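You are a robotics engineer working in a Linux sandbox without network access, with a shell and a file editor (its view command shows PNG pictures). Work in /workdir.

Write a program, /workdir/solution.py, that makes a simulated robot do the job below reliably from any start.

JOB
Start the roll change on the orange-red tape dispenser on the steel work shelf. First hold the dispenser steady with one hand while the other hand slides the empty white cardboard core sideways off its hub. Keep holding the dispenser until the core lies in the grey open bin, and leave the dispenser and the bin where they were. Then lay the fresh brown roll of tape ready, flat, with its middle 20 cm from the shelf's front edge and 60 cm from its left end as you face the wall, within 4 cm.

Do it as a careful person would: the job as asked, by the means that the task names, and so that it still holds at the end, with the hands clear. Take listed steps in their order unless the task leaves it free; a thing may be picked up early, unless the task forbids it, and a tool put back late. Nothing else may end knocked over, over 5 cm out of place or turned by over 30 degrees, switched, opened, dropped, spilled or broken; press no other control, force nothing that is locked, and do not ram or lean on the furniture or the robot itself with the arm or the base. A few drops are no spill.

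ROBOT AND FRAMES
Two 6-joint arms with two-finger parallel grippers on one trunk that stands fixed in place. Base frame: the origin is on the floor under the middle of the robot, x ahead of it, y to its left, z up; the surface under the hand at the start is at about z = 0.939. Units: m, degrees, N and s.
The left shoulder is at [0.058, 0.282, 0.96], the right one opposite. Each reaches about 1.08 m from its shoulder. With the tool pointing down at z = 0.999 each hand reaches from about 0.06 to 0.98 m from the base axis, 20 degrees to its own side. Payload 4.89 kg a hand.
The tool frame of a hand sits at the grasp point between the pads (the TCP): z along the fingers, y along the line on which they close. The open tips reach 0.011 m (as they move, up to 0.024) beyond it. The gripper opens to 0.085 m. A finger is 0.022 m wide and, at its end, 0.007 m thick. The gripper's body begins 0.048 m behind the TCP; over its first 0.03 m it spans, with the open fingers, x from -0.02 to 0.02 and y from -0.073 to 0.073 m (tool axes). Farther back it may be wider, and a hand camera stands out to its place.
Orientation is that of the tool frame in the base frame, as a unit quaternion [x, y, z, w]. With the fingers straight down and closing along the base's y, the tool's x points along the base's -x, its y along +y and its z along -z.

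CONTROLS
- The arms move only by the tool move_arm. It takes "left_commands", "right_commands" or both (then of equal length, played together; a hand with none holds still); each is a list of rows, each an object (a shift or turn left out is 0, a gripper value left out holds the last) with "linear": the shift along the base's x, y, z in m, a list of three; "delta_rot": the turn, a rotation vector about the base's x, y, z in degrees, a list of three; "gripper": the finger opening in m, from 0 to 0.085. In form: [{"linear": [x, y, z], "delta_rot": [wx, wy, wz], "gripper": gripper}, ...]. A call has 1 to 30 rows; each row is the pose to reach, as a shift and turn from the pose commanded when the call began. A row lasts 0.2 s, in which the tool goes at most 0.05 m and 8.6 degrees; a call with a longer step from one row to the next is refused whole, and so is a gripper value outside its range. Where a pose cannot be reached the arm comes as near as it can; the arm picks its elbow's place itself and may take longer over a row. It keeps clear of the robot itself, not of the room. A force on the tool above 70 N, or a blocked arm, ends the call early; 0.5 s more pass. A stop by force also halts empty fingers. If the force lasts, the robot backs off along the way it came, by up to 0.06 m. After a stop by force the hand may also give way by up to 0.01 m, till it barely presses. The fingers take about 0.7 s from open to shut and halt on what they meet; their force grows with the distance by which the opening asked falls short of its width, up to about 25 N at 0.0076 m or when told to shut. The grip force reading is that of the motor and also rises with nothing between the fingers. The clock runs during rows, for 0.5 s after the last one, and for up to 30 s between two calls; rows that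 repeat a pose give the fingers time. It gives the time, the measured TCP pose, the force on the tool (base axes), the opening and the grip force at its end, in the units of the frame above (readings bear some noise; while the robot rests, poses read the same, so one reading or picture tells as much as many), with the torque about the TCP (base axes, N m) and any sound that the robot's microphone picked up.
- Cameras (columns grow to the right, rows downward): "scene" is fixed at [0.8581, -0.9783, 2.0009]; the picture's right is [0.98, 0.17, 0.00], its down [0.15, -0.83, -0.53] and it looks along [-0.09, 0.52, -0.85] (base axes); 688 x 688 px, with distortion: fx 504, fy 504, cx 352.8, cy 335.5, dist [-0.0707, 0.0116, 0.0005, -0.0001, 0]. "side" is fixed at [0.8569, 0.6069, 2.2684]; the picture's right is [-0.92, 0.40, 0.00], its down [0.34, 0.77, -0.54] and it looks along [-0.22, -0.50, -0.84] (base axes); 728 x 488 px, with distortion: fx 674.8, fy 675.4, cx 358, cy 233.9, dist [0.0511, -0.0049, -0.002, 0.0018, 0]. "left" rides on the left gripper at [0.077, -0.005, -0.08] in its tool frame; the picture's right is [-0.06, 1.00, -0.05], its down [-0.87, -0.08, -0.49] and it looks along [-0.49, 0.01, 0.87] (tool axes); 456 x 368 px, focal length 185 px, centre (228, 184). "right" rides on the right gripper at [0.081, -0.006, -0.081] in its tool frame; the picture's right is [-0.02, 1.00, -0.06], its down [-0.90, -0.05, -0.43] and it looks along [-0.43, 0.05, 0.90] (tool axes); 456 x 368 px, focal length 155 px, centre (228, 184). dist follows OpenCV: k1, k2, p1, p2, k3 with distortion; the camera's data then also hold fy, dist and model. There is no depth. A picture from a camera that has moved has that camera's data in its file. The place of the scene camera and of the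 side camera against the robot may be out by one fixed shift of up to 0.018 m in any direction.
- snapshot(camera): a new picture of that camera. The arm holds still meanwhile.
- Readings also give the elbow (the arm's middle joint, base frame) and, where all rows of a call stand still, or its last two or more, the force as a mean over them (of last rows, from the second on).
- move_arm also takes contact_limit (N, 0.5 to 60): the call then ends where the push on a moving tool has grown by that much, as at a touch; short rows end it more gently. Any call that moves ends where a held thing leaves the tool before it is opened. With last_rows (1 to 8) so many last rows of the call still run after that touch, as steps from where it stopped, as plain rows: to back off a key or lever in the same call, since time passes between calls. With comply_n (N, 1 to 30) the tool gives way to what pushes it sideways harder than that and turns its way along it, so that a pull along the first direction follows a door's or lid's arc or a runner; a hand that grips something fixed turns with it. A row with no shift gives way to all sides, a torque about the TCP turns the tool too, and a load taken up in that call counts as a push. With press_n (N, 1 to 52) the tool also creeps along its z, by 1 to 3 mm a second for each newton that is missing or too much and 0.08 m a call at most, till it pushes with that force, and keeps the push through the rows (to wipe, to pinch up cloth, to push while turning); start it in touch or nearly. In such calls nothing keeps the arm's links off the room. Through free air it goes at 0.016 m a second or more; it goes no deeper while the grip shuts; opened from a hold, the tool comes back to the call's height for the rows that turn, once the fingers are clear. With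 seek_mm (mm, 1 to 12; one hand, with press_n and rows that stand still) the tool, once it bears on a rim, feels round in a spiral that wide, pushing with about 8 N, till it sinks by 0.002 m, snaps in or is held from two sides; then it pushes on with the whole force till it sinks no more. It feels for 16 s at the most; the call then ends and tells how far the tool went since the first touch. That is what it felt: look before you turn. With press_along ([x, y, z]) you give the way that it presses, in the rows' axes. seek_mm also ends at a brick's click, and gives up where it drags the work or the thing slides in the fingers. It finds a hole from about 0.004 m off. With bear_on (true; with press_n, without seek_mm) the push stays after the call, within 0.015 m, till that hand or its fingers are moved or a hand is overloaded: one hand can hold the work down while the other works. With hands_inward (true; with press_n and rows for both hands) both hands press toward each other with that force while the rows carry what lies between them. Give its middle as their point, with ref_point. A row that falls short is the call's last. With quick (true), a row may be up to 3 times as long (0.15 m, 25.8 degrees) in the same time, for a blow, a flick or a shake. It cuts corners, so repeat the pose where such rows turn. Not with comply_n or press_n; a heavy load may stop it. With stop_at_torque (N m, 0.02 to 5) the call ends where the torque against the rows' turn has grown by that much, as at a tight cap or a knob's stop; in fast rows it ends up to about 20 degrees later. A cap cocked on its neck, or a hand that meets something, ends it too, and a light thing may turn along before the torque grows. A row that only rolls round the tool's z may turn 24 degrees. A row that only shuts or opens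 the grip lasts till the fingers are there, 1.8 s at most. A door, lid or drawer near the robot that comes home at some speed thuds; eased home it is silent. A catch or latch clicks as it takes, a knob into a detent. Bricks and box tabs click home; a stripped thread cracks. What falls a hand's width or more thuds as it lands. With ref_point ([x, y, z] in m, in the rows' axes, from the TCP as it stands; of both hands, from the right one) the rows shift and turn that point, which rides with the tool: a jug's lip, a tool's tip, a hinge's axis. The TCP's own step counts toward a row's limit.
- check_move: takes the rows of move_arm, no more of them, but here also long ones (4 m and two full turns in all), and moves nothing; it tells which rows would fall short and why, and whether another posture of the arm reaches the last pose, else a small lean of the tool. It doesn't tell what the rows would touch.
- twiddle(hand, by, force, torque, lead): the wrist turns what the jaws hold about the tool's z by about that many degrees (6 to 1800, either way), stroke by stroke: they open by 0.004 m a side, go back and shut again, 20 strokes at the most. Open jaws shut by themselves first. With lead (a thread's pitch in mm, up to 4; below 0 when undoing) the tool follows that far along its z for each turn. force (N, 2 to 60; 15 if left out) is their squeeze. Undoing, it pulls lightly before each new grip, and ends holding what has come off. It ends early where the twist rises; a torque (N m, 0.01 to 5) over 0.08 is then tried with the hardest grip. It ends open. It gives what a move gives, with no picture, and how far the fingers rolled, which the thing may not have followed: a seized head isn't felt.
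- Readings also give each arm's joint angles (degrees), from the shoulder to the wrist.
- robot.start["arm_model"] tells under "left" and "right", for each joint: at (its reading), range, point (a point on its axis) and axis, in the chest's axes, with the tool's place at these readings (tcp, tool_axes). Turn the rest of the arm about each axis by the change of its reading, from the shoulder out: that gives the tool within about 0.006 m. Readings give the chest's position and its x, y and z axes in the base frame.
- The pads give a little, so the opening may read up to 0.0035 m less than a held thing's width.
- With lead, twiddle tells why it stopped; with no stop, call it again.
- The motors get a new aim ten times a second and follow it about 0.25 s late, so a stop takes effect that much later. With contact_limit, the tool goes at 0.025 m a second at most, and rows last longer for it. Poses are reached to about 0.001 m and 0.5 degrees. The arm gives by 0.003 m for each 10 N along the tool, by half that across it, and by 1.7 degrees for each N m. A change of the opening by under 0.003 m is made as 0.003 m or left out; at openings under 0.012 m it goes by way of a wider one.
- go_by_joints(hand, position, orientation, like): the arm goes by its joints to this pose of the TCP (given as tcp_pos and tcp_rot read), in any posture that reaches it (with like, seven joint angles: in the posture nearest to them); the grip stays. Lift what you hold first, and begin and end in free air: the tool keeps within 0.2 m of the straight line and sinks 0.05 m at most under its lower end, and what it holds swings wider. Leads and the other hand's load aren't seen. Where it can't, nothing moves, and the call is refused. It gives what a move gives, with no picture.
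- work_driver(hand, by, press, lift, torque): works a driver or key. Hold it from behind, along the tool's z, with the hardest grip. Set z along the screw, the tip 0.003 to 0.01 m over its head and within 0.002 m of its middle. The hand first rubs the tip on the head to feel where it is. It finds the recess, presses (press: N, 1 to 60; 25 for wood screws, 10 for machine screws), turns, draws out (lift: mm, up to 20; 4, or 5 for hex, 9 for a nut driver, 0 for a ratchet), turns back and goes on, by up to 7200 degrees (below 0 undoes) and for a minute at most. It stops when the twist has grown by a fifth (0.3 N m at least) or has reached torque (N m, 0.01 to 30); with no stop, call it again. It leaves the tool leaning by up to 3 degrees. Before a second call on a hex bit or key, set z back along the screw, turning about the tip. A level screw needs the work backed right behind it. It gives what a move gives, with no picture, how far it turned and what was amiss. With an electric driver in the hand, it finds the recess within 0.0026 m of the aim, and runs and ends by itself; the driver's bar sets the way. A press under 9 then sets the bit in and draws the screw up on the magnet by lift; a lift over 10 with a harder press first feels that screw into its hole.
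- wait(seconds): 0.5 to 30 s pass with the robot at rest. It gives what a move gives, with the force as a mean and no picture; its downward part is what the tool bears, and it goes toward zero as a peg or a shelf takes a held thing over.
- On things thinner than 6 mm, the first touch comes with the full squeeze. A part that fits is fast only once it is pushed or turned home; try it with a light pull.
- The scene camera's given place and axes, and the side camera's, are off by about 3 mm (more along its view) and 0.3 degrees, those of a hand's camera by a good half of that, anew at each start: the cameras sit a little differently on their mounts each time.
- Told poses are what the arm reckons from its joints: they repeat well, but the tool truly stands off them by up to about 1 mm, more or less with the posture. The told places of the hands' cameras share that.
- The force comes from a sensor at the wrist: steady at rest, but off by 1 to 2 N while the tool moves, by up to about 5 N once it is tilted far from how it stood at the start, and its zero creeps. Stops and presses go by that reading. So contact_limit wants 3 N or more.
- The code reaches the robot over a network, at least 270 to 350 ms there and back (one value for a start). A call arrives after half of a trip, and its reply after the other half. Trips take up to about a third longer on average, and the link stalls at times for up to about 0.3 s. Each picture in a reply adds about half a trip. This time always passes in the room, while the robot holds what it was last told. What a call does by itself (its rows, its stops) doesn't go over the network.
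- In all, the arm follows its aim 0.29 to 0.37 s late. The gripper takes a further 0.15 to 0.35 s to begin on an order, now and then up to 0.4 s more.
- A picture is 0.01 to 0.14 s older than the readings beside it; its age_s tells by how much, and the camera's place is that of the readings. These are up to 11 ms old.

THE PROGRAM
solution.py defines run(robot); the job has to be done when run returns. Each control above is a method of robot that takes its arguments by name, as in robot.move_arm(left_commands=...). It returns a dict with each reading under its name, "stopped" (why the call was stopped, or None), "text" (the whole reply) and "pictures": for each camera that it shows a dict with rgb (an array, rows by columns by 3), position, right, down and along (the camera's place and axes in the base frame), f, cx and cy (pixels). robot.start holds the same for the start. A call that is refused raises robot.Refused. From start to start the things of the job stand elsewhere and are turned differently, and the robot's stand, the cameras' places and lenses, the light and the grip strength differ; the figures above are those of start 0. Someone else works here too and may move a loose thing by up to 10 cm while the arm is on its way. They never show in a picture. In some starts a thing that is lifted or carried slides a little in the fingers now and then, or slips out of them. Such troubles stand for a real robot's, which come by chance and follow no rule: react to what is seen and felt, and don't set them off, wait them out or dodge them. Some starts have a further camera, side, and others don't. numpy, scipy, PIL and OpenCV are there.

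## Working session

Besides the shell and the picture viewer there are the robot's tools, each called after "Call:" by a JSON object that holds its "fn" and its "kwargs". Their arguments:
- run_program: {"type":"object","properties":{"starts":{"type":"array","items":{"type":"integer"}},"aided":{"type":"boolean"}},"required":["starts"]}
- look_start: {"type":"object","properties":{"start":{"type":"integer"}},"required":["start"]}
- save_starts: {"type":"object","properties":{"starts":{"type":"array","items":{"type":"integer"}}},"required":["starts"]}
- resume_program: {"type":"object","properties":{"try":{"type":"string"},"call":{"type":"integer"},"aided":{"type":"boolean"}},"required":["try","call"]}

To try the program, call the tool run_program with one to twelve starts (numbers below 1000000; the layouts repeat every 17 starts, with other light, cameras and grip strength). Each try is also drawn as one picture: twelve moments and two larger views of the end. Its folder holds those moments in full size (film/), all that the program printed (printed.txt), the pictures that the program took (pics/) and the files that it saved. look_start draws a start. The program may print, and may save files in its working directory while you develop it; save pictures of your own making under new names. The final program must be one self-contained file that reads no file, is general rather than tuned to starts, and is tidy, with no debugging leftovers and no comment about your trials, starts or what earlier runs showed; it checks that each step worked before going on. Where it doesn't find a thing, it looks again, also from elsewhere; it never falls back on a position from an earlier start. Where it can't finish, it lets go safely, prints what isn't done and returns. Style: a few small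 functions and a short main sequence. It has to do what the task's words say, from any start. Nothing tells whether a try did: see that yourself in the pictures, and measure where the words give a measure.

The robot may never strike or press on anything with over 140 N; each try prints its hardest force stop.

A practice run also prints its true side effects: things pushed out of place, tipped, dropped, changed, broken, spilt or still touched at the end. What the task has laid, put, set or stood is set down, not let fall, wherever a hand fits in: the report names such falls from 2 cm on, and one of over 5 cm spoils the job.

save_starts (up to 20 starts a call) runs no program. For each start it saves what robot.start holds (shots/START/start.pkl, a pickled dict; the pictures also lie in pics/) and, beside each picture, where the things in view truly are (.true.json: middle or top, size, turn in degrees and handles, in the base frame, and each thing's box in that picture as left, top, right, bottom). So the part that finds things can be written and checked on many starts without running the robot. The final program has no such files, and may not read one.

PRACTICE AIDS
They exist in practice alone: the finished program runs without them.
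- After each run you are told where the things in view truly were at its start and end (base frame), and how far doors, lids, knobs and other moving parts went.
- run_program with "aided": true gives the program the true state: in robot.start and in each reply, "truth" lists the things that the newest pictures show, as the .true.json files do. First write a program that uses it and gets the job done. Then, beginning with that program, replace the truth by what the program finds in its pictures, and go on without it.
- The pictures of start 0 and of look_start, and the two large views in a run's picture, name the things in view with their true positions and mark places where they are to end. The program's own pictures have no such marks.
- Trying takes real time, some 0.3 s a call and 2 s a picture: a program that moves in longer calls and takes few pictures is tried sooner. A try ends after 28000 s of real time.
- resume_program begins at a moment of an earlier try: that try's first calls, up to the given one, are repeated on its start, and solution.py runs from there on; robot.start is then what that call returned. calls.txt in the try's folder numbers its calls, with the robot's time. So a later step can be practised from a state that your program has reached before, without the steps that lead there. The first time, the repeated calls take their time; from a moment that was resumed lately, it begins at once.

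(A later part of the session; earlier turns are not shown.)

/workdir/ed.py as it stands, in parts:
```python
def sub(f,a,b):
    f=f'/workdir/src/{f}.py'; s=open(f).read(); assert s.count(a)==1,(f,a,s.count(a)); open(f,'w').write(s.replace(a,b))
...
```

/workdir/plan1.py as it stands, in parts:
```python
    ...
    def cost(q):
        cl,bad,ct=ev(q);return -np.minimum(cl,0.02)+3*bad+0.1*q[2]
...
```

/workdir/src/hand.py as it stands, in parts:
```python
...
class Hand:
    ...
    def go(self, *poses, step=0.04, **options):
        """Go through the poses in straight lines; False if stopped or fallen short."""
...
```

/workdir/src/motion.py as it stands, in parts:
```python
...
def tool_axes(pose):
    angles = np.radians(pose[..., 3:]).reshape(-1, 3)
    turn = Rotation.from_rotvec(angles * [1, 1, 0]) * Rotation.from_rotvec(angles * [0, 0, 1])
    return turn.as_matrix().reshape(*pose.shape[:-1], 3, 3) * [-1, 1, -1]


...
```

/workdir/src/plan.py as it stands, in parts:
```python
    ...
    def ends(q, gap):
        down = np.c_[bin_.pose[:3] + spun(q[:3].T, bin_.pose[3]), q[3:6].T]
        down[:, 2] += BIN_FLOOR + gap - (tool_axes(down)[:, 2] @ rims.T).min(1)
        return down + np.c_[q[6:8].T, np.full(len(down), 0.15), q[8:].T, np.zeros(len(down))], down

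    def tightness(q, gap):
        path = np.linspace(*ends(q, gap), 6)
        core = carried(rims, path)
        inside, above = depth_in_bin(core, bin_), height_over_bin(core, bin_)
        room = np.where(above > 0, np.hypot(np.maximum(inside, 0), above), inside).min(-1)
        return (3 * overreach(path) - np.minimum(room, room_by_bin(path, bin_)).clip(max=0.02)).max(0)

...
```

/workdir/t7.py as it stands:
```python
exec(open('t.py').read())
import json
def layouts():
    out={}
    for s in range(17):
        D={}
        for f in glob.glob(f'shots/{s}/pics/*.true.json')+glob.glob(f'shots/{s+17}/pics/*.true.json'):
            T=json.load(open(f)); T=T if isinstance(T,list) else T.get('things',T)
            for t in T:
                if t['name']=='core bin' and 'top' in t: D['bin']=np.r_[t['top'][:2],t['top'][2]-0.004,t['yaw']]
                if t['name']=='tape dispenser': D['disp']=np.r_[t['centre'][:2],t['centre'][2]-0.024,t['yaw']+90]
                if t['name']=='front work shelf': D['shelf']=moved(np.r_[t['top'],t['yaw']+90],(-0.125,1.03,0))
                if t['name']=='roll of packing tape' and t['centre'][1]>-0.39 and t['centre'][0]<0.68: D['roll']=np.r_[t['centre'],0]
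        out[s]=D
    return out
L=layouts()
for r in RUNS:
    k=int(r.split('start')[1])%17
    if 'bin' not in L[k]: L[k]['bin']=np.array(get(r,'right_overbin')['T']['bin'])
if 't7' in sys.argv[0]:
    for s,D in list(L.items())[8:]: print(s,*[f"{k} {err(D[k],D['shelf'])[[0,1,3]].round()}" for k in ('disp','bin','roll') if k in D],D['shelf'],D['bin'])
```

```bash
cd /workdir && cat build.sh && bash build.sh && wc -l solution.py && cat solution.py
```

```text
cd /workdir; cat src/{head,motion,see,hand,plan,job}.py > solution.py; for f in "$@"; do cat src/$f.py >> solution.py; done; python -c "import solution"
683 solution.py
"""Take the empty core off the red tape dispenser, bin it, and lay the brown roll ready."""
import copy
import itertools
from collections import namedtuple
from types import SimpleNamespace

import cv2
import numpy as np
from numpy.linalg import norm
from scipy.linalg import block_diag
from scipy.ndimage import gaussian_filter, map_coordinates, maximum_filter
from scipy.optimize import differential_evolution, minimize
from scipy.spatial.transform import Rotation

MM = 0.001
OPEN, SHUT = 0.085, 0
CORE_GRIP = 0.078                # an opening that holds the card core without crushing it
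HUB = -0.0456, -0.0042, 0.0035   # the foot of the core on its hub, in the dispenser's frame
BY_HUB = 0.075                   # a core this near to there is taken from the side
HUB_LEAN = 35                    # by a hand that leans this much
GOAL = 0.20, -0.60, 0            # the roll's place, from the shelf's front left corner
ROLL_RADIUS = 0.053
ROUGH_HEIGHT = 0.94              # the shelf is looked for within 8 cm of this
TRIES = 5

Find = namedtuple("Find", "likeness pose outline")


class Unfinished(Exception):
    """A step of the job could not be done."""


# ---------------------------------------------------------------- poses
# A thing's pose is (x, y, z of its foot, yaw). A hand's pose is (x, y, z, tilt x, tilt y, spin):
# fingers down, spun about the vertical, then tilted by a level rotation vector.

def spun(points, yaw):
    """Points turned about the vertical; yaw broadcasts against all but their last axis."""
    x, y, z = np.moveaxis(np.asarray(points, float), -1, 0)
    c, s = np.cos(np.radians(yaw)), np.sin(np.radians(yaw))
    return np.stack(np.broadcast_arrays(c * x - s * y, s * x + c * y, z), -1)


def tool_axes(pose):
    angles = np.radians(pose[..., 3:]).reshape(-1, 3)
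    turn = Rotation.from_rotvec(angles * [1, 1, 0]) * Rotation.from_rotvec(angles * [0, 0, 1])
    return turn.as_matrix().reshape(*pose.shape[:-1], 3, 3) * [-1, 1, -1]


def at(thing, offset, tilt=(0, 0), spin=0):
    """The hand pose that is given in a thing's own frame."""
    place, tilt = thing[:3] + spun(offset, thing[3]), spun([*tilt, 0], thing[3])
    return np.r_[place, tilt[:2], (spin + thing[3] + 180) % 360 - 180]


def shifted(pose, shift):
    return np.r_[pose[:3] + shift, pose[3:]]


def raised(pose, height):
    return shifted(pose, [0, 0, height])


def moved(thing, offset):
    """A thing's pose, shifted along its own axes."""
    return shifted(thing, spun(offset, thing[3]))


def apart(a, b):
    return norm(a[:2] - b[:2])


def points_of(thing):
    return thing.pose[:3] + spun(thing.outline[:, :3], thing.pose[3])


# ---------------------------------------------------------------- outlines, drawn in mm
# An outline is an array of samples: a point, the edge's direction there, the side from which
# it can be seen, and a radius where it stands for the silhouette of a cylinder round the point.

def line(*corners, facing=(0, 0, 0), radius=0, every=6):
    samples = []
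    for a, b in itertools.pairwise(np.array(corners, float)):
        for point in np.linspace(a, b, 2 * int(norm(b - a) / every) + 3)[1::2]:
            samples.append([*point * MM, *(b - a) / norm(b - a), *facing, radius * MM])
    return np.array(samples)


def circle(middle, axis, radius, whole=False):
    """A circle round the y or z axis; unless whole, its far half is hidden."""
    out = Rotation.from_rotvec(np.outer(range(0, 360, 10), axis), degrees=True).apply([1, 0, 0])
    return np.c_[(middle + radius * out) * MM, np.cross(axis, out), out * (not whole), np.zeros(36)]


def tube(a, b, radius):
    axis = np.subtract(b, a) / norm(np.subtract(b, a))
    return np.r_[circle(a, axis, radius), circle(b, axis, radius),
                 line(a, b, radius=radius), line(a, b, radius=-radius)]


def flat_ring(outer, inner):
    top, up = (0, 0, 47.6), (0, 0, 1)
    return np.r_[circle((0, 0, 0), up, outer), circle(top, up, outer, True), circle(top, up, inner, True)]


def rims_of(ring):
    """The points of both rims of a tube or flat ring."""
    return ring[:72, :3].reshape(2, 36, 3)


def mirrored(outline, signs):
    return np.r_[outline, outline * [*signs * 3, 1]]


def tipped(outline, angle):
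    """An outline turned about the x axis, and resting on the ground again."""
    turn = Rotation.from_euler("x", angle, degrees=True).as_matrix()
    turned = outline @ block_diag(turn, turn, turn, 1).T
    turned[:, 1:3] -= turned[:, 1].mean(), turned[:, 2].min()
    return turned


FINGERS = mirrored(np.r_[
    line((12.2, 49, -27.3), (12.2, 43.5, -27.3), (12.2, 43.5, 6), every=3),
    line((9, 42.5, 10), (-9.7, 42.5, 10), (-9.7, 42.5, -27), every=3)], [1, -1, 1])
DISPENSER = np.r_[
    tube((-45.6, 19.7, 44.4), (-45.6, -28, 44.4), 40.8),                             # core
    circle((-46.1, 34.6, 47.4), (0, 1, 0), 38.9),                                    # hub's flange
    line((-12, 34.2, 73.2), (60, 34.2, 50.4)),                                       # hub's arm
    line((69, 28, 37.2), (69, -18, 37.2), (82.9, -18, 41.2), (82.9, 28, 41.2)),      # crossbar
    line((64, -42.1, 34.6), (84, -42.1, 34.6)), line((66, 43.8, 39.7), (84, 43.8, 39.7)),
    line((-88, -39.5, 9), (-45, -39.5, 10), (-15, -39.5, 13), (20, -39.5, 18), (56, -39.5, 28)),
    line((-88, 39.5, 1), (56, 39.5, 1), facing=(0, 1, 0)),
    line((-88.5, -38, 8.5), (-88.5, 38, 8.5), facing=(-1, 0, 0)),
    line((63.9, -33, 4.5), (63.9, 26, 4.5))]
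CORE_ON_EDGE = tube((0, 24, 41), (0, -24, 41), 40.8)
CORE_FLAT = flat_ring(41, 38)
CORES_TIPPED = [*(tipped(CORE_ON_EDGE, angle) for angle in range(-54, 25, 6)),
                *(tipped(CORE_FLAT, angle) for angle in range(6, 31, 6))]
ROLL = flat_ring(52.4, 41.2)
BIN = mirrored(np.r_[
    line((0, 115.5, 125), (73.5, 115.5, 125), (73.5, -115, 125), (72.5, -114.3, 69.5),
         (0, -114.3, 69.5), every=16),
    line((72, -114, 69), (71, -113, 1), (71, 113, 1), (73, 115.5, 125), facing=(1, 0, 0), every=16),
    line((0, 113.5, 1), (70, 113.5, 1), facing=(0, 1, 0), every=16),
    line((0, -113.5, 1), (70, -113.5, 1), facing=(0, -1, 0), every=16)], [-1, 1, 1])
FRONT_EDGE = mirrored(line((6, -300, 0), (6, 300, 0), every=20), [-1, 1, 1])   # a lip with two edges
LEFT_END = np.r_[line((30, 0, 0), (480, 0, 0), every=10),
                 line((-7, 6, 10), (-7, 6, 130), every=12), line((28, 6, 10), (28, 6, 130), every=12)]  # post


# ---------------------------------------------------------------- finding outlines in pictures

class View:
    """A picture with its edges: complex numbers, up to 1 long, at twice the edge's angle."""

    def __init__(self, picture):
        self.eye = np.array(picture["position"], float)
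        self.axes = np.array([picture[name] for name in ("right", "down", "along")], float)
        self.focal, self.centre = picture["f"], complex(picture["cx"] - 0.5, picture["cy"] - 0.5)
        rgb = cv2.GaussianBlur(np.float32(picture["rgb"]), (0, 0), 0.8)
        self.colours = rgb / np.median(rgb, (0, 1)).clip(1)
        down, right = np.gradient(np.sqrt(rgb + 20), axis=(0, 1))
        edges = ((down - 1j * right) ** 2).sum(-1)
        grain = 10 * np.median(abs(edges)) + 0.005
        self.edges = edges / (maximum_filter(abs(edges), 5) + grain)

    def reddish_spots(self, height):
        """Poses on the shelf at which something red or brown stands."""
        red, others = self.colours[..., 0], self.colours[..., 1:].max(-1)
        mask = cv2.morphologyEx(np.uint8(red > 1.25 * others + 0.05), cv2.MORPH_CLOSE, np.ones((7, 7)))
        stats, middles = (found[1:] for found in cv2.connectedComponentsWithStats(mask)[2:])
        spots = (middles[stats[:, cv2.CC_STAT_AREA] > 200] @ [1, 1j] - self.centre) / self.focal
        rays = np.c_[spots.real, spots.imag, np.ones(len(spots))] @ self.axes
        return [np.r_[self.eye[:2] + ray[:2] * (height + 0.03 - self.eye[2]) / ray[2], height, 0]
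                for ray in rays if ray[2] < -0.3]

    def colourless(self):
        """This view without the edges of coloured things, save where they border on white."""
        view, least = copy.copy(self), self.colours.min(-1)
        coloured, white = self.colours.max(-1) > 1.5 * least + 0.1, least > 1.15
        view.edges = self.edges * (~maximum_filter(coloured, 7) | maximum_filter(white, 5))
        return view

    def project(self, outline, poses):
        """For each pose and sample: its pixel, its edge as in self.edges, and if it is in sight."""
        points, ways, facing, radius = np.split(outline, [3, 6, 9], 1)
        rays = points - spun(self.eye - poses[:, :3], -poses[:, 3])[:, None]
        curved = radius[:, 0] != 0
        aside = np.cross(ways[curved], rays[:, curved]) / radius[curved]
        length = abs(norm(aside, axis=-1, keepdims=True) ** 2 - 1) ** 0.5
        rays[:, curved] += aside * abs(radius[curved]) / length
        axes = spun(self.axes, -poses[:, 3:]).swapaxes(1, 2)
        (x, y, z), (dx, dy, dz) = np.moveaxis(rays @ axes, -1, 0), np.moveaxis(ways @ axes, -1, 0)
        spots = self.focal * (x + 1j * y) / z.clip(MM)
        headings = (dx * z - x * dz + 1j * (dy * z - y * dz)) ** 2
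        framed = (abs(spots.real) < self.centre.real) & (abs(spots.imag) < self.centre.imag)
        in_sight = framed & ((rays * facing).sum(-1) <= 0)
        return self.centre + spots, headings / (abs(headings) + 1e-12), in_sight


def scorer(outline, views, place, blur):
    """A function that gives, for poses near the place, the share of the outline seen as edges."""
    maps = [gaussian_filter(view.edges, blur * view.focal / norm(view.eye - place)) for view in views]

    def likeness(poses):
        found = count = 0
        for view, edges in zip(views, maps):
            pixels, wanted, seen = view.project(outline, np.atleast_2d(poses))
            there = map_coordinates(edges, [pixels.imag, pixels.real], order=1)
            found, count = found + ((there * wanted.conj()).real * seen).sum(1), count + seen.sum(1)
        return found / np.maximum(count, 0.4 * len(outline) * len(views))
    return likeness


def fit(outline, views, guess, span, step):
    """The pose within about span of the guess that suits the pictures best, and its likeness."""
    steps = step * np.array([1, 1, 2, np.degrees(1) / norm(outline[:, :2], axis=1).mean()])
    blurs = 0.45 * step, 0.17 * step, 0
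    scorers = [scorer(outline, views, guess[:3], blur) for blur in blurs]
    ticks = [np.arange(-n, n + 1) * size for n, size in zip(np.round(span / steps), steps)]
    grid = guess + np.stack(np.meshgrid(*ticks, indexing="ij"), -1)
    poses = grid.reshape(-1, 4)
    scores = np.concatenate([scorers[0](poses[i:i + 500]) for i in range(0, len(poses), 500)])
    peaks = np.flatnonzero(scores == maximum_filter(scores.reshape(grid.shape[:-1]), 3).ravel())
    moves, results = np.diag(steps)[np.array(span) > 0], []
    simplex = np.eye(len(moves) + 1, len(moves), -1)
    for pose in [guess, *poses[peaks[np.argsort(-scores[peaks])[:8]]]]:
        for likeness, size in zip(scorers, (0.5, 0.25, 0.1)):
            best = minimize(lambda q: -likeness(pose + q @ moves)[0], simplex[0], method="Nelder-Mead",
                            options={"initial_simplex": size * simplex, "xatol": size / 10, "fatol": 1})
            pose = pose + best.x @ moves
        results.append(Find(-best.fun, pose, outline))
    return best_of(results)


def best_of(finds):
    return max(finds, key=lambda find: find.likeness, default=Find(0, None, None))


# ---------------------------------------------------------------- the hands

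class Hand:
    """One arm with its gripper and camera."""

    def __init__(self, robot, side):
        self.robot, self.side, self.reply = robot, side, robot.start
        self.camera_errors = []
        self.safe_height = self.pose[2]

    def read(self, name):
        return np.array(self.reply[f"{self.side}_{name}"])

    @property
    def pose(self):
        turn = Rotation.from_quat(self.read("tcp_rot")) * Rotation.from_quat([0, 1, 0, 0])
        spin = 2 * np.arctan2(*turn.as_quat(canonical=True)[2:])
        tilt = (turn * Rotation.from_rotvec([0, 0, -spin])).as_rotvec()
        return np.r_[self.read("tcp_pos"), np.degrees([*tilt[:2], spin])]

    def play(self, rows, **options):
        self.reply = self.robot.move_arm(**{f"{self.side}_commands": rows}, **options)
        return not self.reply["stopped"]

    def go(self, *poses, step=0.04, **options):
        """Go through the poses in straight lines; False if stopped or fallen short."""
        path = [self.pose]
        for pose in poses:
            way = pose - path[-1]
            count = int(max(norm(way[:3]) / step, norm(way[3:]) / 6)) + 1
            path += list(np.linspace(path[-1], pose, count + 1)[1:])
        for first in range(1, len(path), 30):
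            part, start = np.array(path[first:first + 30]), self.pose
            turns = Rotation.from_matrix(tool_axes(part) @ tool_axes(start).T).as_rotvec(degrees=True)
            rows = [{"linear": shift.tolist(), "delta_rot": turn.tolist()}
                    for shift, turn in zip(part[:, :3] - start[:3], turns)]
            if not self.play(rows, **options) or norm(self.pose[:3] - part[-1, :3]) > 0.008:
                return False
        return True

    def travel(self, pose):
        """Go to the pose over the tops of the things on the shelf."""
        over_ends = [raised(end, max(self.safe_height - end[2], 0)) for end in (self.pose, pose)]
        return self.go(*over_ends, pose)

    def grip(self, opening):
        self.play([{"gripper": opening}] * 8)

    def holds(self):
        self.reply = self.robot.wait(seconds=0.5)
        return self.read("grip_width") > 0.008 and self.read("grip_force") > 1.5

    def look(self):
        """Take a picture. The open fingers in it show how far the camera sits off its told place."""
        view = View(self.robot.snapshot(camera=self.side)["pictures"][self.side])
        axes = tool_axes(self.pose)
        if self.read("grip_width") > OPEN - MM:
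            own = copy.copy(view)
            own.eye, own.axes = (view.eye - self.pose[:3]) @ axes, view.axes @ axes
            fingers = fit(FINGERS, [own], np.zeros(4), (0.002, 0.002, 0.002, 0), 0.005)
            if fingers.likeness > 0.45:
                self.camera_errors.append(fingers.pose[:3])
        if self.camera_errors:
            view.eye -= axes @ np.median(self.camera_errors, 0)
        return view

    def look_from(self, lookout):
        self.travel(np.array(lookout, float))
        return self.look()

    def survey(self, lookouts, least=2):
        """Give the last two or three views at one lookout after another, while more are wanted."""
        views = []
        for lookout in lookouts:
            views.append(self.look_from(lookout))
< truncated lines 319-370 >
...arm's elbow and wrist allow; 0 if within."""
    axes = tool_axes(poses)
    wrist = poses[..., :3] - 0.242 * axes[..., 2] - SHOULDER
    x, y = wrist[..., 0], wrist[..., 1]
    across = spun([0, 1, 0], np.degrees(np.arctan2(y, x) - np.arcsin(0.133 / np.hypot(x, y))))
    ahead = np.cross(axes[..., 2], across)
    stretch = norm(wrist - 0.1 * ahead / norm(ahead, axis=-1, keepdims=True) - 0.133 * across, axis=-1)
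    roll = np.arctan2((across * axes[..., 0]).sum(-1), (across * axes[..., 1]).sum(-1))
    twist = np.maximum(np.degrees(abs(roll)) - 165, -155 - poses[..., 5])
    return np.maximum(stretch - 0.811, 0) + MM * np.maximum(twist, 0)


def depth_in_bin(points, bin_):
    """How far points lie inside the bin's walls, seen from above; below 0 outside them."""
    beyond = abs(spun(points[..., :3] - bin_.pose[:3], -bin_.pose[3])[..., :2]) - BIN_HALF
    return -np.minimum(beyond.max(-1), 0) - norm(np.maximum(beyond, 0), axis=-1)


def height_over_bin(points, bin_):
    return np.maximum(points[..., 2] - bin_.pose[2] - BIN_HEIGHT, 0)


def room_by_bin(poses, bin_):
    """How far the hand keeps off the bin's sides, and off a wall that may stand right behind it."""
    balls = carried(HAND_BALLS, poses)
    to_wall = points_of(bin_)[:, 0].max() + 0.012 - balls[..., 0]
    to_sides = np.hypot(depth_in_bin(balls, bin_), height_over_bin(balls, bin_))
    return (np.minimum(to_sides, to_wall) - HAND_BALLS[:, 3]).min(-1)


def way_into_bin(bin_, rims):
    """The hand poses over and in the bin that leave most room; rims: the held core, tool frame."""
    def ends(q, gap):
        down = np.c_[bin_.pose[:3] + spun(q[:3].T, bin_.pose[3]), q[3:6].T]
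        down[:, 2] += BIN_FLOOR + gap - (tool_axes(down)[:, 2] @ rims.T).min(1)
        return down + np.c_[q[6:8].T, np.full(len(down), 0.15), q[8:].T, np.zeros(len(down))], down

    def tightness(q, gap):
        path = np.linspace(*ends(q, gap), 6)
        core = carried(rims, path)
        inside, above = depth_in_bin(core, bin_), height_over_bin(core, bin_)
        room = np.where(above > 0, np.hypot(np.maximum(inside, 0), above), inside).min(-1)
        return (3 * overreach(path) - np.minimum(room, room_by_bin(path, bin_)).clip(max=0.02)).max(0)

    place, tilt = [(-0.045, 0.045), (-0.085, 0.085), (0, 0)], [(-15, 45), (-55, 25)]
    slant = [(-0.1, 0.1), (-0.1, 0.1), (-20, 20), (-20, 20)]
    for gap in 0, 0.02, 0.04:   # the core stays off the floor only where the hand doesn't fit in
        best = min((differential_evolution(tightness, [*place, *tilt, spin, *slant], (gap,), popsize=8,
                                           maxiter=120, seed=0, polish=False, vectorized=True,
                                           updating="deferred")
                    for spin in itertools.pairwise(range(-155, 161, 45))), key=lambda result: result.fun)
        if best.fun < -0.004:
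            return np.concatenate(ends(best.x[:, None], gap))
    raise Unfinished("the hand can't reach into the bin")


def way_to_loose_core(core, scene):
    """The way to a grip across a core on the shelf that leaves most room."""
    flat = core.outline is CORE_FLAT
    yaws, rolls = (range(0, 360, 15), [0]) if flat else ((0, 180), (0, -15, 15, -30, 30))
    offset = (0, -0.004, 0.03) if flat else (0, -0.008, 0.041)
    grips = [at(core.pose + [0, 0, 0, yaw], offset, (lean, roll), -90 - lean * roll / 115)
             for roll in rolls for lean in (30, 15, 45) for yaw in yaws]
    ways = np.array([[shifted(grip, -back * tool_axes(grip)[:, 2]) for back in (0.1, 0.05, 0)]
                     for grip in grips])
    things = np.r_[points_of(scene.dispenser), points_of(scene.roll)]
    others = np.r_[carried(HAND_BALLS, scene.holding_hand.pose), things]
    gaps = norm(carried(HAND_BALLS, ways)[..., None, :] - others, axis=-1) - HAND_BALLS[:, 3:]
    gaps[..., :len(HAND_BALLS)] -= HAND_BALLS[:, 3]
    room = np.minimum(gaps.min((-1, -2)), room_by_bin(ways, scene.bin)).clip(max=0.025)
    beyond = overreach(ways) + overreach(ways + [0, 0, 0.1, 0, 0, 0])
    return ways[(room - 3 * beyond).min(-1).argmax()]


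def way_to_base(dispenser):
    """Astride the dispenser's base, leaning away from the core."""
    hold = at(dispenser, (0.034, 0, 0.0265), (0, 23.5))
    return [raised(hold, 0.09), raised(hold, 0.06), hold]


def way_to_hub(core):
    """Astride the core's outer half, coming from the side under the other hand's camera."""
    inner, outer = rims_of(core.outline).mean(1)
    return [at(core.pose, 0.27 * inner + 0.73 * outer + (0, y, z), (HUB_LEAN, 0), -90)
            for y, z in [(-0.065, 0.046), (0, 0.034), (0, -0.001)]]


def way_off_hub(core, dispenser):
    """Level the core and lift it, with the hub's arm, clear of the base's side wall; then sideways."""
    inner, outer = rims_of(core.outline).mean(1)
    lean = HUB_LEAN + np.degrees((outer - inner)[2] / norm(outer - inner)).clip(0, 12)
    foot = np.r_[core.pose[:2], dispenser[2:]]
    return [at(foot, (0.001, y, 0.0545), (lean, 0), -90) for y in (-0.011, -0.081)]


def way_to_roll(roll):
    """Astride the roll's wall on the near side."""
    return [at(roll * [1, 1, 1, 0], (-0.0455, 0, z), spin=-90) for z in (0.13, 0.08, 0.036)]


def room_on_shelf(places, scene):
    """How far places lie from the bin and the dispenser."""
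    to_dispenser = norm(places[..., None, :2] - points_of(scene.dispenser)[:, :2], axis=-1).min(-1)
    return np.minimum(to_dispenser, -depth_in_bin(places, scene.bin))


def place_for_roll(scene):
    """The asked place, or one within 2.5 cm of it where the roll has room."""
    places = [moved(scene.shelf, GOAL + spun([distance, 0, 0], angle))
              for distance in (0, 0.012, 0.025) for angle in range(0, 360, 30)]
    room = room_on_shelf(np.array(places), scene).clip(max=ROLL_RADIUS + 0.015)
    if room.max() < ROLL_RADIUS:
        raise Unfinished("something stands at the roll's place")
    return places[room.argmax()]


# ---------------------------------------------------------------- finding the things
# The shelf's pose is that of its front left corner.

DISPENSER_LOOKOUTS = [(0.60, 0.30, 1.17, 15, 15, 0), (0.52, 0.22, 1.26, 0, 0, 0),
                      (0.62, 0.14, 1.24, 0, 0, 0), (0.52, 0.30, 1.22, 20, 0, 0),
                      (0.66, 0.26, 1.30, 10, 0, 0)]
CORNER_LOOKOUTS = [(0.60, 0.30, 1.27, 15, 12, 0), (0.58, 0.22, 1.17, 24, 12, 0),
                   (0.60, 0.30, 1.17, 18, 15, 0), (0.54, 0.26, 1.23, 25, 5, 0),
                   (0.62, 0.28, 1.15, 25, 18, 0)]


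def lookouts_over(shelf, *places):
    """Hand poses over these places; far from the front edge the hand leans to reach them."""
    return [at(shelf, (x, y, 0.29), (0, -15 if x > 0.3 else 0)) for x, y in places]


def find_dispenser(hand):
    for views in hand.survey(DISPENSER_LOOKOUTS):
        found = best_of(fit(DISPENSER, views, spot, (0.05, 0.04, 0.08, 60), 0.012)
                        for spot in views[-1].reddish_spots(ROUGH_HEIGHT))
        if found.likeness > 0.33:
            return found
    raise Unfinished("the red dispenser with its core was not found")


def find_shelf(hand, height):
    for views in hand.survey(CORNER_LOOKOUTS, least=3):
        front = fit(FRONT_EDGE, views, np.r_[0.4, 0.15, height, 0], (0.2, 0, 0, 15), 0.006)
        along = spun([0, 1, 0], front.pose[3])
        end = fit(LEFT_END, views, shifted(front.pose, 0.48 * along), (0, 0.3, 0, 0), 0.005)
        if front.likeness > 0.3 and end.likeness > 0.22:
            return shifted(front.pose, (end.pose - front.pose)[:3] @ along * along)
    raise Unfinished("the shelf's front left corner was not found")


def find_bin(hand, shelf):
    """The bin; the fainter the best match is, the more views it has to outlast."""
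    lookouts = lookouts_over(shelf, (0.35, -0.74), (0.32, -0.98), (0.42, -0.85))
    lookouts += [at(shelf, (0.38, y, 0.26), (0, -30), -90) for y in np.linspace(-0.65, -1.15, 6)]
    finds = []
    for views in hand.survey(lookouts):
        finds.append(fit(BIN, views, moved(shelf, (0.4, -0.8, 0)), (0.26, 0.36, 0, 180), 0.016))
        if best_of(finds).likeness > 0.31 - 0.01 * len(finds):
            return best_of(finds)
    raise Unfinished("the grey bin was not found")


def find_roll(hand, shelf):
    lookouts = lookouts_over(shelf, (0.2, -0.9), (0.17, -0.72), (0.3, -0.65), (0.3, -1.0), (0.1, -1.0))
    for views in hand.survey(lookouts):
        found = best_of(fit(ROLL, views, spot, (0.04, 0.04, 0, 0), 0.005)
                        for spot in views[-1].reddish_spots(shelf[2]))
        if found.likeness > 0.4:
            return found
    raise Unfinished("the brown roll was not found lying flat")


def fit_core(views, guess, span):
    """The best match for a loose core, on its edge or flat."""
    views = [view.colourless() for view in views]
    rough = fit(CORE_ON_EDGE, views, guess, (span, span, 0, 90), 0.008)
    return best_of([fit(CORE_ON_EDGE, views, rough.pose, (0.02, 0.02, 0, 90), 0.004),
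                    fit(CORE_FLAT, views, guess, (span, span, 0, 0), 0.005)])


def core_is_in_bin(hand, bin_):
    x, y, _ = bin_.pose[:3] - SHOULDER
    facing = np.r_[bin_.pose[:3], np.degrees(np.arctan2(y, x))]
    views = [hand.look_from(at(facing, (0, 0, 0.2), (0, -38), spin)) for spin in (-90, -140)]
    core = fit_core(views, raised(bin_.pose, BIN_FLOOR), 0.08)
    return core.likeness > 0.27 and depth_in_bin(core.pose, bin_) > 0.015


def core_by_hub(hand, seat):
    """The core where it hangs on the hub or leans beside it, else None."""
    views = [hand.look_from(at(seat, (0, y, z), (HUB_LEAN, 0), -90))
             for y, z in [(-0.19, 0.15), (-0.076, 0.11)]]
    views += [view.colourless() for view in views]
    core = best_of(fit(outline, views, moved(seat, (0, -0.035, 0)), (0.01, 0.035, 0.004, 10), 0.005)
                   for outline in CORES_TIPPED)
    return core if core.likeness > 0.29 and apart(core.pose, seat) < BY_HUB else None


def core_on_shelf(hand, scene):
    """The core where it lies loose on the shelf, else None."""
    lookouts = lookouts_over(scene.shelf, (0.12, -0.62), (0.25, -0.62), (0.2, -0.8), (0.35, -0.8),
                             (0.35, -0.64), (0.42, -0.85), (0.35, -1.0), (0.15, -1.0))
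    for views in hand.survey(lookouts, least=3):
        core = fit_core(views, np.r_[views[1].eye[:2] + [0.12, 0], scene.shelf[2:]], 0.33)
        if core.likeness > 0.29 and depth_in_bin(core.pose, scene.bin) < 0:
            return core
    return None


def look_round(left, right):
    dispenser = find_dispenser(left)
    shelf = find_shelf(left, dispenser.pose[2])
    left.safe_height = right.safe_height = shelf[2] + 0.21
    return SimpleNamespace(dispenser=dispenser, shelf=shelf, bin=find_bin(right, shelf),
                           roll=find_roll(right, shelf), holding_hand=left)


# ---------------------------------------------------------------- the steps

def hold_dispenser(hand, scene):
    for _ in range(TRIES):
        held = hand.grasp(scene.dispenser, way_to_base(scene.dispenser.pose), SHUT)
        scene.dispenser = held or find_dispenser(hand)
        if held:
            return
    raise Unfinished("the dispenser could not be gripped")


def take_core(hand, core, scene):
    """Slide the core off the hub, or pick it up; gives its rims in the tool frame, or None."""
    by_hub = apart(core.pose, moved(scene.dispenser.pose, HUB)) < BY_HUB
    way = way_to_hub(core) if by_hub else way_to_loose_core(core, scene)
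    core = hand.grasp(core, way, CORE_GRIP)
    if core:
        rims = rims_of(points_of(core) - hand.pose[:3]) @ tool_axes(hand.pose)
        way_out = way_off_hub(core, scene.dispenser.pose) if by_hub else way[:1]
        if all(hand.go(pose, step=0.005, contact_limit=6) for pose in way_out):
            return np.vstack(rims)[::3]
        hand.let_go(way[0])
    return None


def lay_in_bin(hand, rims, scene):
    """Set the held core down on the bin's floor; False if it gets lost on the way."""
    unmoved = False
    for _ in range(TRIES):
        over, down = way_into_bin(scene.bin, rims)
        if hand.travel(over) and (unmoved or hand.confirm(scene.bin)) and hand.holds():
            hand.go(down + 0.06 * (down - over), contact_limit=3)
            if hand.pose[2] < down[2] + 0.02 and hand.holds():
                hand.let_go(hand.pose + (over - down) / 3)
                hand.grip(CORE_GRIP)   # to feel whether the core has stuck between the open fingers
                if not hand.holds():
                    hand.let_go(over)
                    return True
            hand.go(over, step=0.02)
        if not hand.holds():
            hand.grip(OPEN)
            return False
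        before, scene.bin = scene.bin, find_bin(hand, scene.shelf)
        unmoved = apart(before.pose, scene.bin.pose) < 0.006
    raise Unfinished("the core could not be lowered into the bin")


def bin_core(hand, scene):
    """Done when the core is seen in the bin, or was set down in it and is seen nowhere else."""
    seat = moved(scene.dispenser.pose, HUB)
    core = Find(1, seat, CORE_ON_EDGE)
    for _ in range(TRIES):
        rims = take_core(hand, core, scene)
        taken = rims is not None
        laid = taken and lay_in_bin(hand, rims, scene)
        if taken and core_is_in_bin(hand, scene.bin):
            return
        core = core_by_hub(hand, seat) or core_on_shelf(hand, scene)
        if laid and not core:
            return
        if not core:
            raise Unfinished("the core got away and was not found again")
    raise Unfinished("the core could not be taken to the bin")


def release_dispenser(hand, scene):
    hand.let_go(raised(hand.pose, 0.09))
    hand.travel(at(scene.shelf, (0.12, -0.33, 0.3)))


def lay_roll(hand, scene):
    roll, place = scene.roll, place_for_roll(scene)
    for _ in range(TRIES):
        if hand.grasp(roll, way_to_roll(roll.pose), SHUT):
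            blocked = room_on_shelf(np.linspace(roll.pose, place), scene).min() < ROLL_RADIUS + 0.007
            lift = BIN_HEIGHT + 0.03 if blocked else 0.02
            hand.go(raised(hand.pose, lift), raised(way_to_roll(place)[-1], lift), step=0.02)
            hand.set_down()
        roll = find_roll(hand, scene.shelf)
        if apart(roll.pose, moved(scene.shelf, GOAL)) < 0.03:
            return
    raise Unfinished("the roll could not be brought to its place")


def run(robot):
    left, right = Hand(robot, "left"), Hand(robot, "right")
    undone = ["the core is not in the bin", "the fresh roll is not laid ready"]
    try:
        scene = look_round(left, right)
        hold_dispenser(left, scene)
        bin_core(right, scene)
        undone.pop(0)
        release_dispenser(left, scene)
        lay_roll(right, scene)
        print("Done: the core lies in the bin and the fresh roll is ready.")
    except (Unfinished, robot.Refused) as trouble:
        print(f"Not done: {' and '.join(undone)}, because {trouble}.")
        for hand in right, left:
            hand.set_down()
```

```bash
cd /workdir && sed -n 312,375p solution.py; cat t19.py
```

```text
        """Give the last two or three views at one lookout after another, while more are wanted."""
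        views = []
        for lookout in lookouts:
            views.append(self.look_from(lookout))
            if len(views) >= least:
                yield views[-3:]

    def confirm(self, thing):
        """The thing as a new picture shows it, or None if it isn't in its place any more."""
        seen = fit(thing.outline, [self.look()], thing.pose, (0.06, 0.06, 0, 0), 0.006)
        return seen if seen.likeness > 0.18 and apart(seen.pose, thing.pose) < 0.008 else None

    def grasp(self, thing, way, opening):
        """Go along the way and grip the thing, looking at both ends of it; None if that fails."""
        seen = self.confirm(thing) if self.travel(way[0]) else None
        if seen:
            way = [shifted(pose, (seen.pose - thing.pose)[:3]) for pose in way]
            if self.go(*way[1:], contact_limit=5) and self.confirm(seen):
                self.grip(opening)
                if self.holds():
                    return seen
            self.let_go(*way[-2::-1])
        return None

    def let_go(self, *way_out):
        self.grip(OPEN)
        self.go(*way_out, step=0.02)

    def set_down(self):
        """Lower what is held till it touches, and let it go."""
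        if self.holds():
            self.go(raised(self.pose, -0.35), contact_limit=4)
        self.let_go(raised(self.pose, 0.08))


# ---------------------------------------------------------------- planning the ways of the hands

SHOULDER = np.array([0.06, -0.42, 0.96])   # the point about which the right arm swings
BIN_HALF, BIN_HEIGHT, BIN_FLOOR = np.array([0.072, 0.111]), 0.125, 0.004

# Balls (x, y, z, radius; tool frame) round the fingers, the body, the camera and the plug box.
HAND_BALLS = MM * np.array(
    [(0, side * y, z, r) for side in (-1, 1)
     for y, z, r in [(47, 0, 12), (58, -35, 15), (62, -50, 15), (58, -70, 17), (50, -88, 17)]]
    + [(0, 0, z, 41) for z in range(-105, -230, -30)] + [(0, 0, -242, 58)]
    + [(85, 0, -95, 25), (57, 0, -117, 14)]
    + [(-45, y, z, 16) for y in (-9, 9) for z in (-92, -115)])


def carried(points, poses):
    """Where points of the tool frame are at each of the hand's poses."""
    return poses[..., None, :3] + points[:, :3] @ tool_axes(poses).swapaxes(-1, -2)


def overreach(poses):
    """How far poses lie beyond what the right arm's elbow and wrist allow; 0 if within."""
    axes = tool_axes(poses)
    wrist = poses[..., :3] - 0.242 * axes[..., 2] - SHOULDER
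    x, y = wrist[..., 0], wrist[..., 1]
    across = spun([0, 1, 0], np.degrees(np.arctan2(y, x) - np.arcsin(0.133 / np.hypot(x, y))))
    ahead = np.cross(axes[..., 2], across)
    stretch = norm(wrist - 0.1 * ahead / norm(ahead, axis=-1, keepdims=True) - 0.133 * across, axis=-1)
    roll = np.arctan2((across * axes[..., 0]).sum(-1), (across * axes[..., 1]).sum(-1))
    twist = np.maximum(np.degrees(abs(roll)) - 165, -155 - poses[..., 5])
import io,contextlib
with contextlib.redirect_stdout(io.StringIO()): exec(open('t7.py').read())
from multiprocessing import Pool
src=open('src/plan.py').read()
a=src.index('def way_into_bin');b=src.index('def way_to_loose')
core=Find(1,np.zeros(4),CORE_ON_EDGE); g=way_to_hub(core)[-1]
rims=np.vstack(rims_of(points_of(core)-g[:3])@tool_axes(g))[::3]
def job(s):
    out=f'{s:2}'
    for w in 0,.1,.3:
        ns=dict(globals()); exec(src[a:b].replace(".clip(max=0.02)).max(0)",f".clip(max=0.02)).max(0) + {w}*abs(core[-1,:,0,2]-core[-1,:,12,2])").replace('< -0.004','< 0.004'),ns)
        B=Find(1,L[s]['bin'],BIN); over,down=ns['way_into_bin'](B,rims)
        path=np.linspace(over,down,12);c=carried(rims,path);i,h=depth_in_bin(c,B),height_over_bin(c,B)
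        room=min(np.where(h>0,np.hypot(np.maximum(i,0),h),i).min(),room_by_bin(path,B).min())
        out+=f' | room {room*1000:4.1f} tip {np.degrees(np.arcsin((c[-1,0,2]-c[-1,12,2])/.048)):4.0f} roll {np.degrees(np.arcsin(tool_axes(down)[2,1])):4.0f}'
    return out
with Pool(2) as p: print(*p.map(job,range(17)),sep='\n')
```

```bash
cd /workdir && sed -i 's/for w in 0,.1,.3/for w in .15,.2/' t19.py && time python t19.py; cat ed.py; cat src/dev.py
```

```text
 0 | room  9.4 tip  -47 roll  -20 | room  9.4 tip  -46 roll  -21
 1 | room 13.9 tip  -11 roll   20 | room 13.8 tip  -10 roll   20
 2 | room 13.7 tip  -11 roll   20 | room 14.8 tip  -11 roll   20
 3 | room 14.8 tip  -11 roll  -19 | room 13.9 tip  -11 roll   20
 4 | room 14.7 tip  -10 roll   20 | room 13.9 tip  -10 roll  -20
 5 | room 14.8 tip  -11 roll   19 | room 14.5 tip  -11 roll   20
 6 | room 14.8 tip  -11 roll   20 | room 12.9 tip   -6 roll   23
 7 | room 14.8 tip  -11 roll   20 | room 14.3 tip  -11 roll  -20
 8 | room 14.2 tip  -11 roll   20 | room 14.5 tip  -11 roll   20
 9 | room 10.6 tip   -6 roll   24 | room 11.8 tip   -3 roll   24
10 | room 13.7 tip  -11 roll   20 | room 14.3 tip  -11 roll   20
11 | room 14.2 tip  -10 roll  -20 | room 14.7 tip  -10 roll   20
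12 | room 13.7 tip  -11 roll   20 | room 14.7 tip  -10 roll  -20
13 | room 14.7 tip  -12 roll   19 | room 14.7 tip  -10 roll   20
14 | room 14.7 tip  -10 roll   20 | room 14.4 tip  -11 roll   20
15 | room 14.2 tip  -10 roll   20 | room 14.2 tip  -10 roll   20
16 | room 13.6 tip  -16 roll  -15 | room 14.5 tip  -16 roll  -16
def sub(f,a,b):
    f=f'/workdir/src/{f}.py'; s=open(f).read(); assert s.count(a)==1,(f,a,s.count(a)); open(f,'w').write(s.replace(a,b))
def between(f,a,b,new):
    f=f'/workdir/src/{f}.py'; s=open(f).read(); i=s.index(a); j=s.index(b,i) if b else len(s); open(f,'w').write(s[:i]+new+s[j:])


import pickle, builtins
def log(*a):
    with open('log.txt', 'a') as f: builtins.print(*[np.round(x, 4).tolist() if isinstance(x, np.ndarray) else x for x in a], file=f)
class Spy:
    def __init__(s, robot):
        s.r = robot; s.start = robot.start; s.Refused = robot.Refused; s.n = 0; s.calls = 0; s.last = robot.start; s.tag = []
    def snapshot(s, camera):
        s.calls += 1; r = s.r.snapshot(camera=camera); log(s.calls, 'snap', s.n, camera)
        q = dict(r['pictures'][camera]); q['rgb'] = cv2.imencode('.png', q['rgb'])[1]
        pickle.dump(dict(p=q, T=r.get('truth'), r={k: v for k, v in s.last.items() if k.startswith(('left_', 'right_'))}), open(f's{s.n:02d}_{camera}_{s.tag[-1] if s.tag else ""}.pkl', 'wb')); s.n += 1
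        return r
    def move_arm(s, **k):
        s.calls += 1; h = 'left' if 'left_commands' in k else 'right'; rows = k[h + '_commands']
        want = np.array(s.last[h + '_tcp_pos']) + rows[-1].get('linear', 0)
        r = s.last = s.r.move_arm(**k)
        log(s.calls, h[0], r['time_s'], len(rows), r[h + '_tcp_pos'], 'e', np.round((r[h + '_tcp_pos'] - want) * 1000, 1), 'F', r[h + '_ft_force'], 'w', r[h + '_grip_width'], r[h + '_grip_force'], (r['stopped'] or '')[:75], r.get('heard') or '')
        return r
    def wait(s, **k):
        s.calls += 1; r = s.last = s.r.wait(**k); log(s.calls, 'wait', [r[h + '_grip_' + n] for h in ('left', 'right') for n in ('width', 'force')], r.get('heard') or ''); return r
def _name(o): return next((n for n in 'FINGERS DISPENSER CORE_ON_EDGE CORE_FLAT ROLL BIN FRONT_EDGE LEFT_END'.split() if globals()[n] is o), 'T')
_fit, _run = fit, run
def fit(outline, views, guess, span, step):
    r = _fit(outline, views, guess, span, step)
    if outline is not FINGERS: log('   fit', _name(outline), len(views), round(r.likeness, 2), r.pose, 'd', np.round((r.pose - guess) * [1000, 1000, 1000, 1], 1))
    return r
def run(robot):
    spy = Spy(robot)
    def wrap(n):
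        f = globals()[n]
        def g(*a, **k):
            log('>>', n); spy.tag.append(n)
            try: r = f(*a, **k)
            finally: spy.tag.pop()
            if n in ('find_shelf', 'way_into_bin', 'lay_in_bin', 'place_for_roll', 'core_is_in_bin', 'way_to_loose_core'): log('<<', n, np.array(r, float))
            return r
        globals()[n] = g
    for n in 'find_dispenser find_shelf find_bin find_roll core_by_hub core_on_shelf hold_dispenser take_core lay_in_bin lay_roll way_into_bin place_for_roll core_is_in_bin way_to_loose_core'.split(): wrap(n)
    try: _run(spy)
    except Exception:
        import traceback; log('CRASH', traceback.format_exc()); print('CRASH, see log.txt')
real	0m53.514s
user	1m37.256s
sys	0m4.201s
```

```bash
cd /workdir && python - <<'E'
from ed import *
sub('plan','''    place, tilt = [(-0.045''','''    def cost(q, gap):
        """The tightness, and a little more for a tipped core, which rocks when it is let go."""
        core_axis = tool_axes(ends(q, gap)[1]) @ (rims[0] - rims[len(rims) // 2])
        return tightness(q, gap) + 0.15 * abs(core_axis[:, 2])

    place, tilt = [(-0.045''')
sub('plan','differential_evolution(tightness,','differential_evolution(cost,')
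sub('plan','if best.fun < -0.004:','if tightness(best.x[:, None], gap) < -0.004:')
E
bash build.sh dev; cat sm.py
```

```text
import sys,glob,re
for f in sorted(glob.glob(f'runs/{sys.argv[1]}*/log.txt')):
    out=[];cur=''
    for l in open(f):
        w=l.split()
        if not w: continue
        if w[0]=='>>':
            if not w[1].startswith(('way','place')): out.append('|'+''.join(x[:4] for x in w[1].split('_')[:3:1])[:9])
        elif w[0]=='fit': out.append(w[1].replace('CORE_ON_','').replace('CORE_','')[0]+w[3].lstrip('0'))
        elif 'stopped' in l or 'CRASH' in l or 'crack' in l or 'thud' in l: out.append('!'+w[0]+('L' if 'left the tool' in l else '')+('CRACK' if 'crack' in l else '')+('thud' if 'thud' in l else ''))
    out=re.sub(r'(T\S+ ?)+',lambda m:'T%s '%max(float(x[1:]) for x in m[0].split()),' '.join(out)).split()
    print(f.split('start')[1].split('/')[0],' '.join(out))
```

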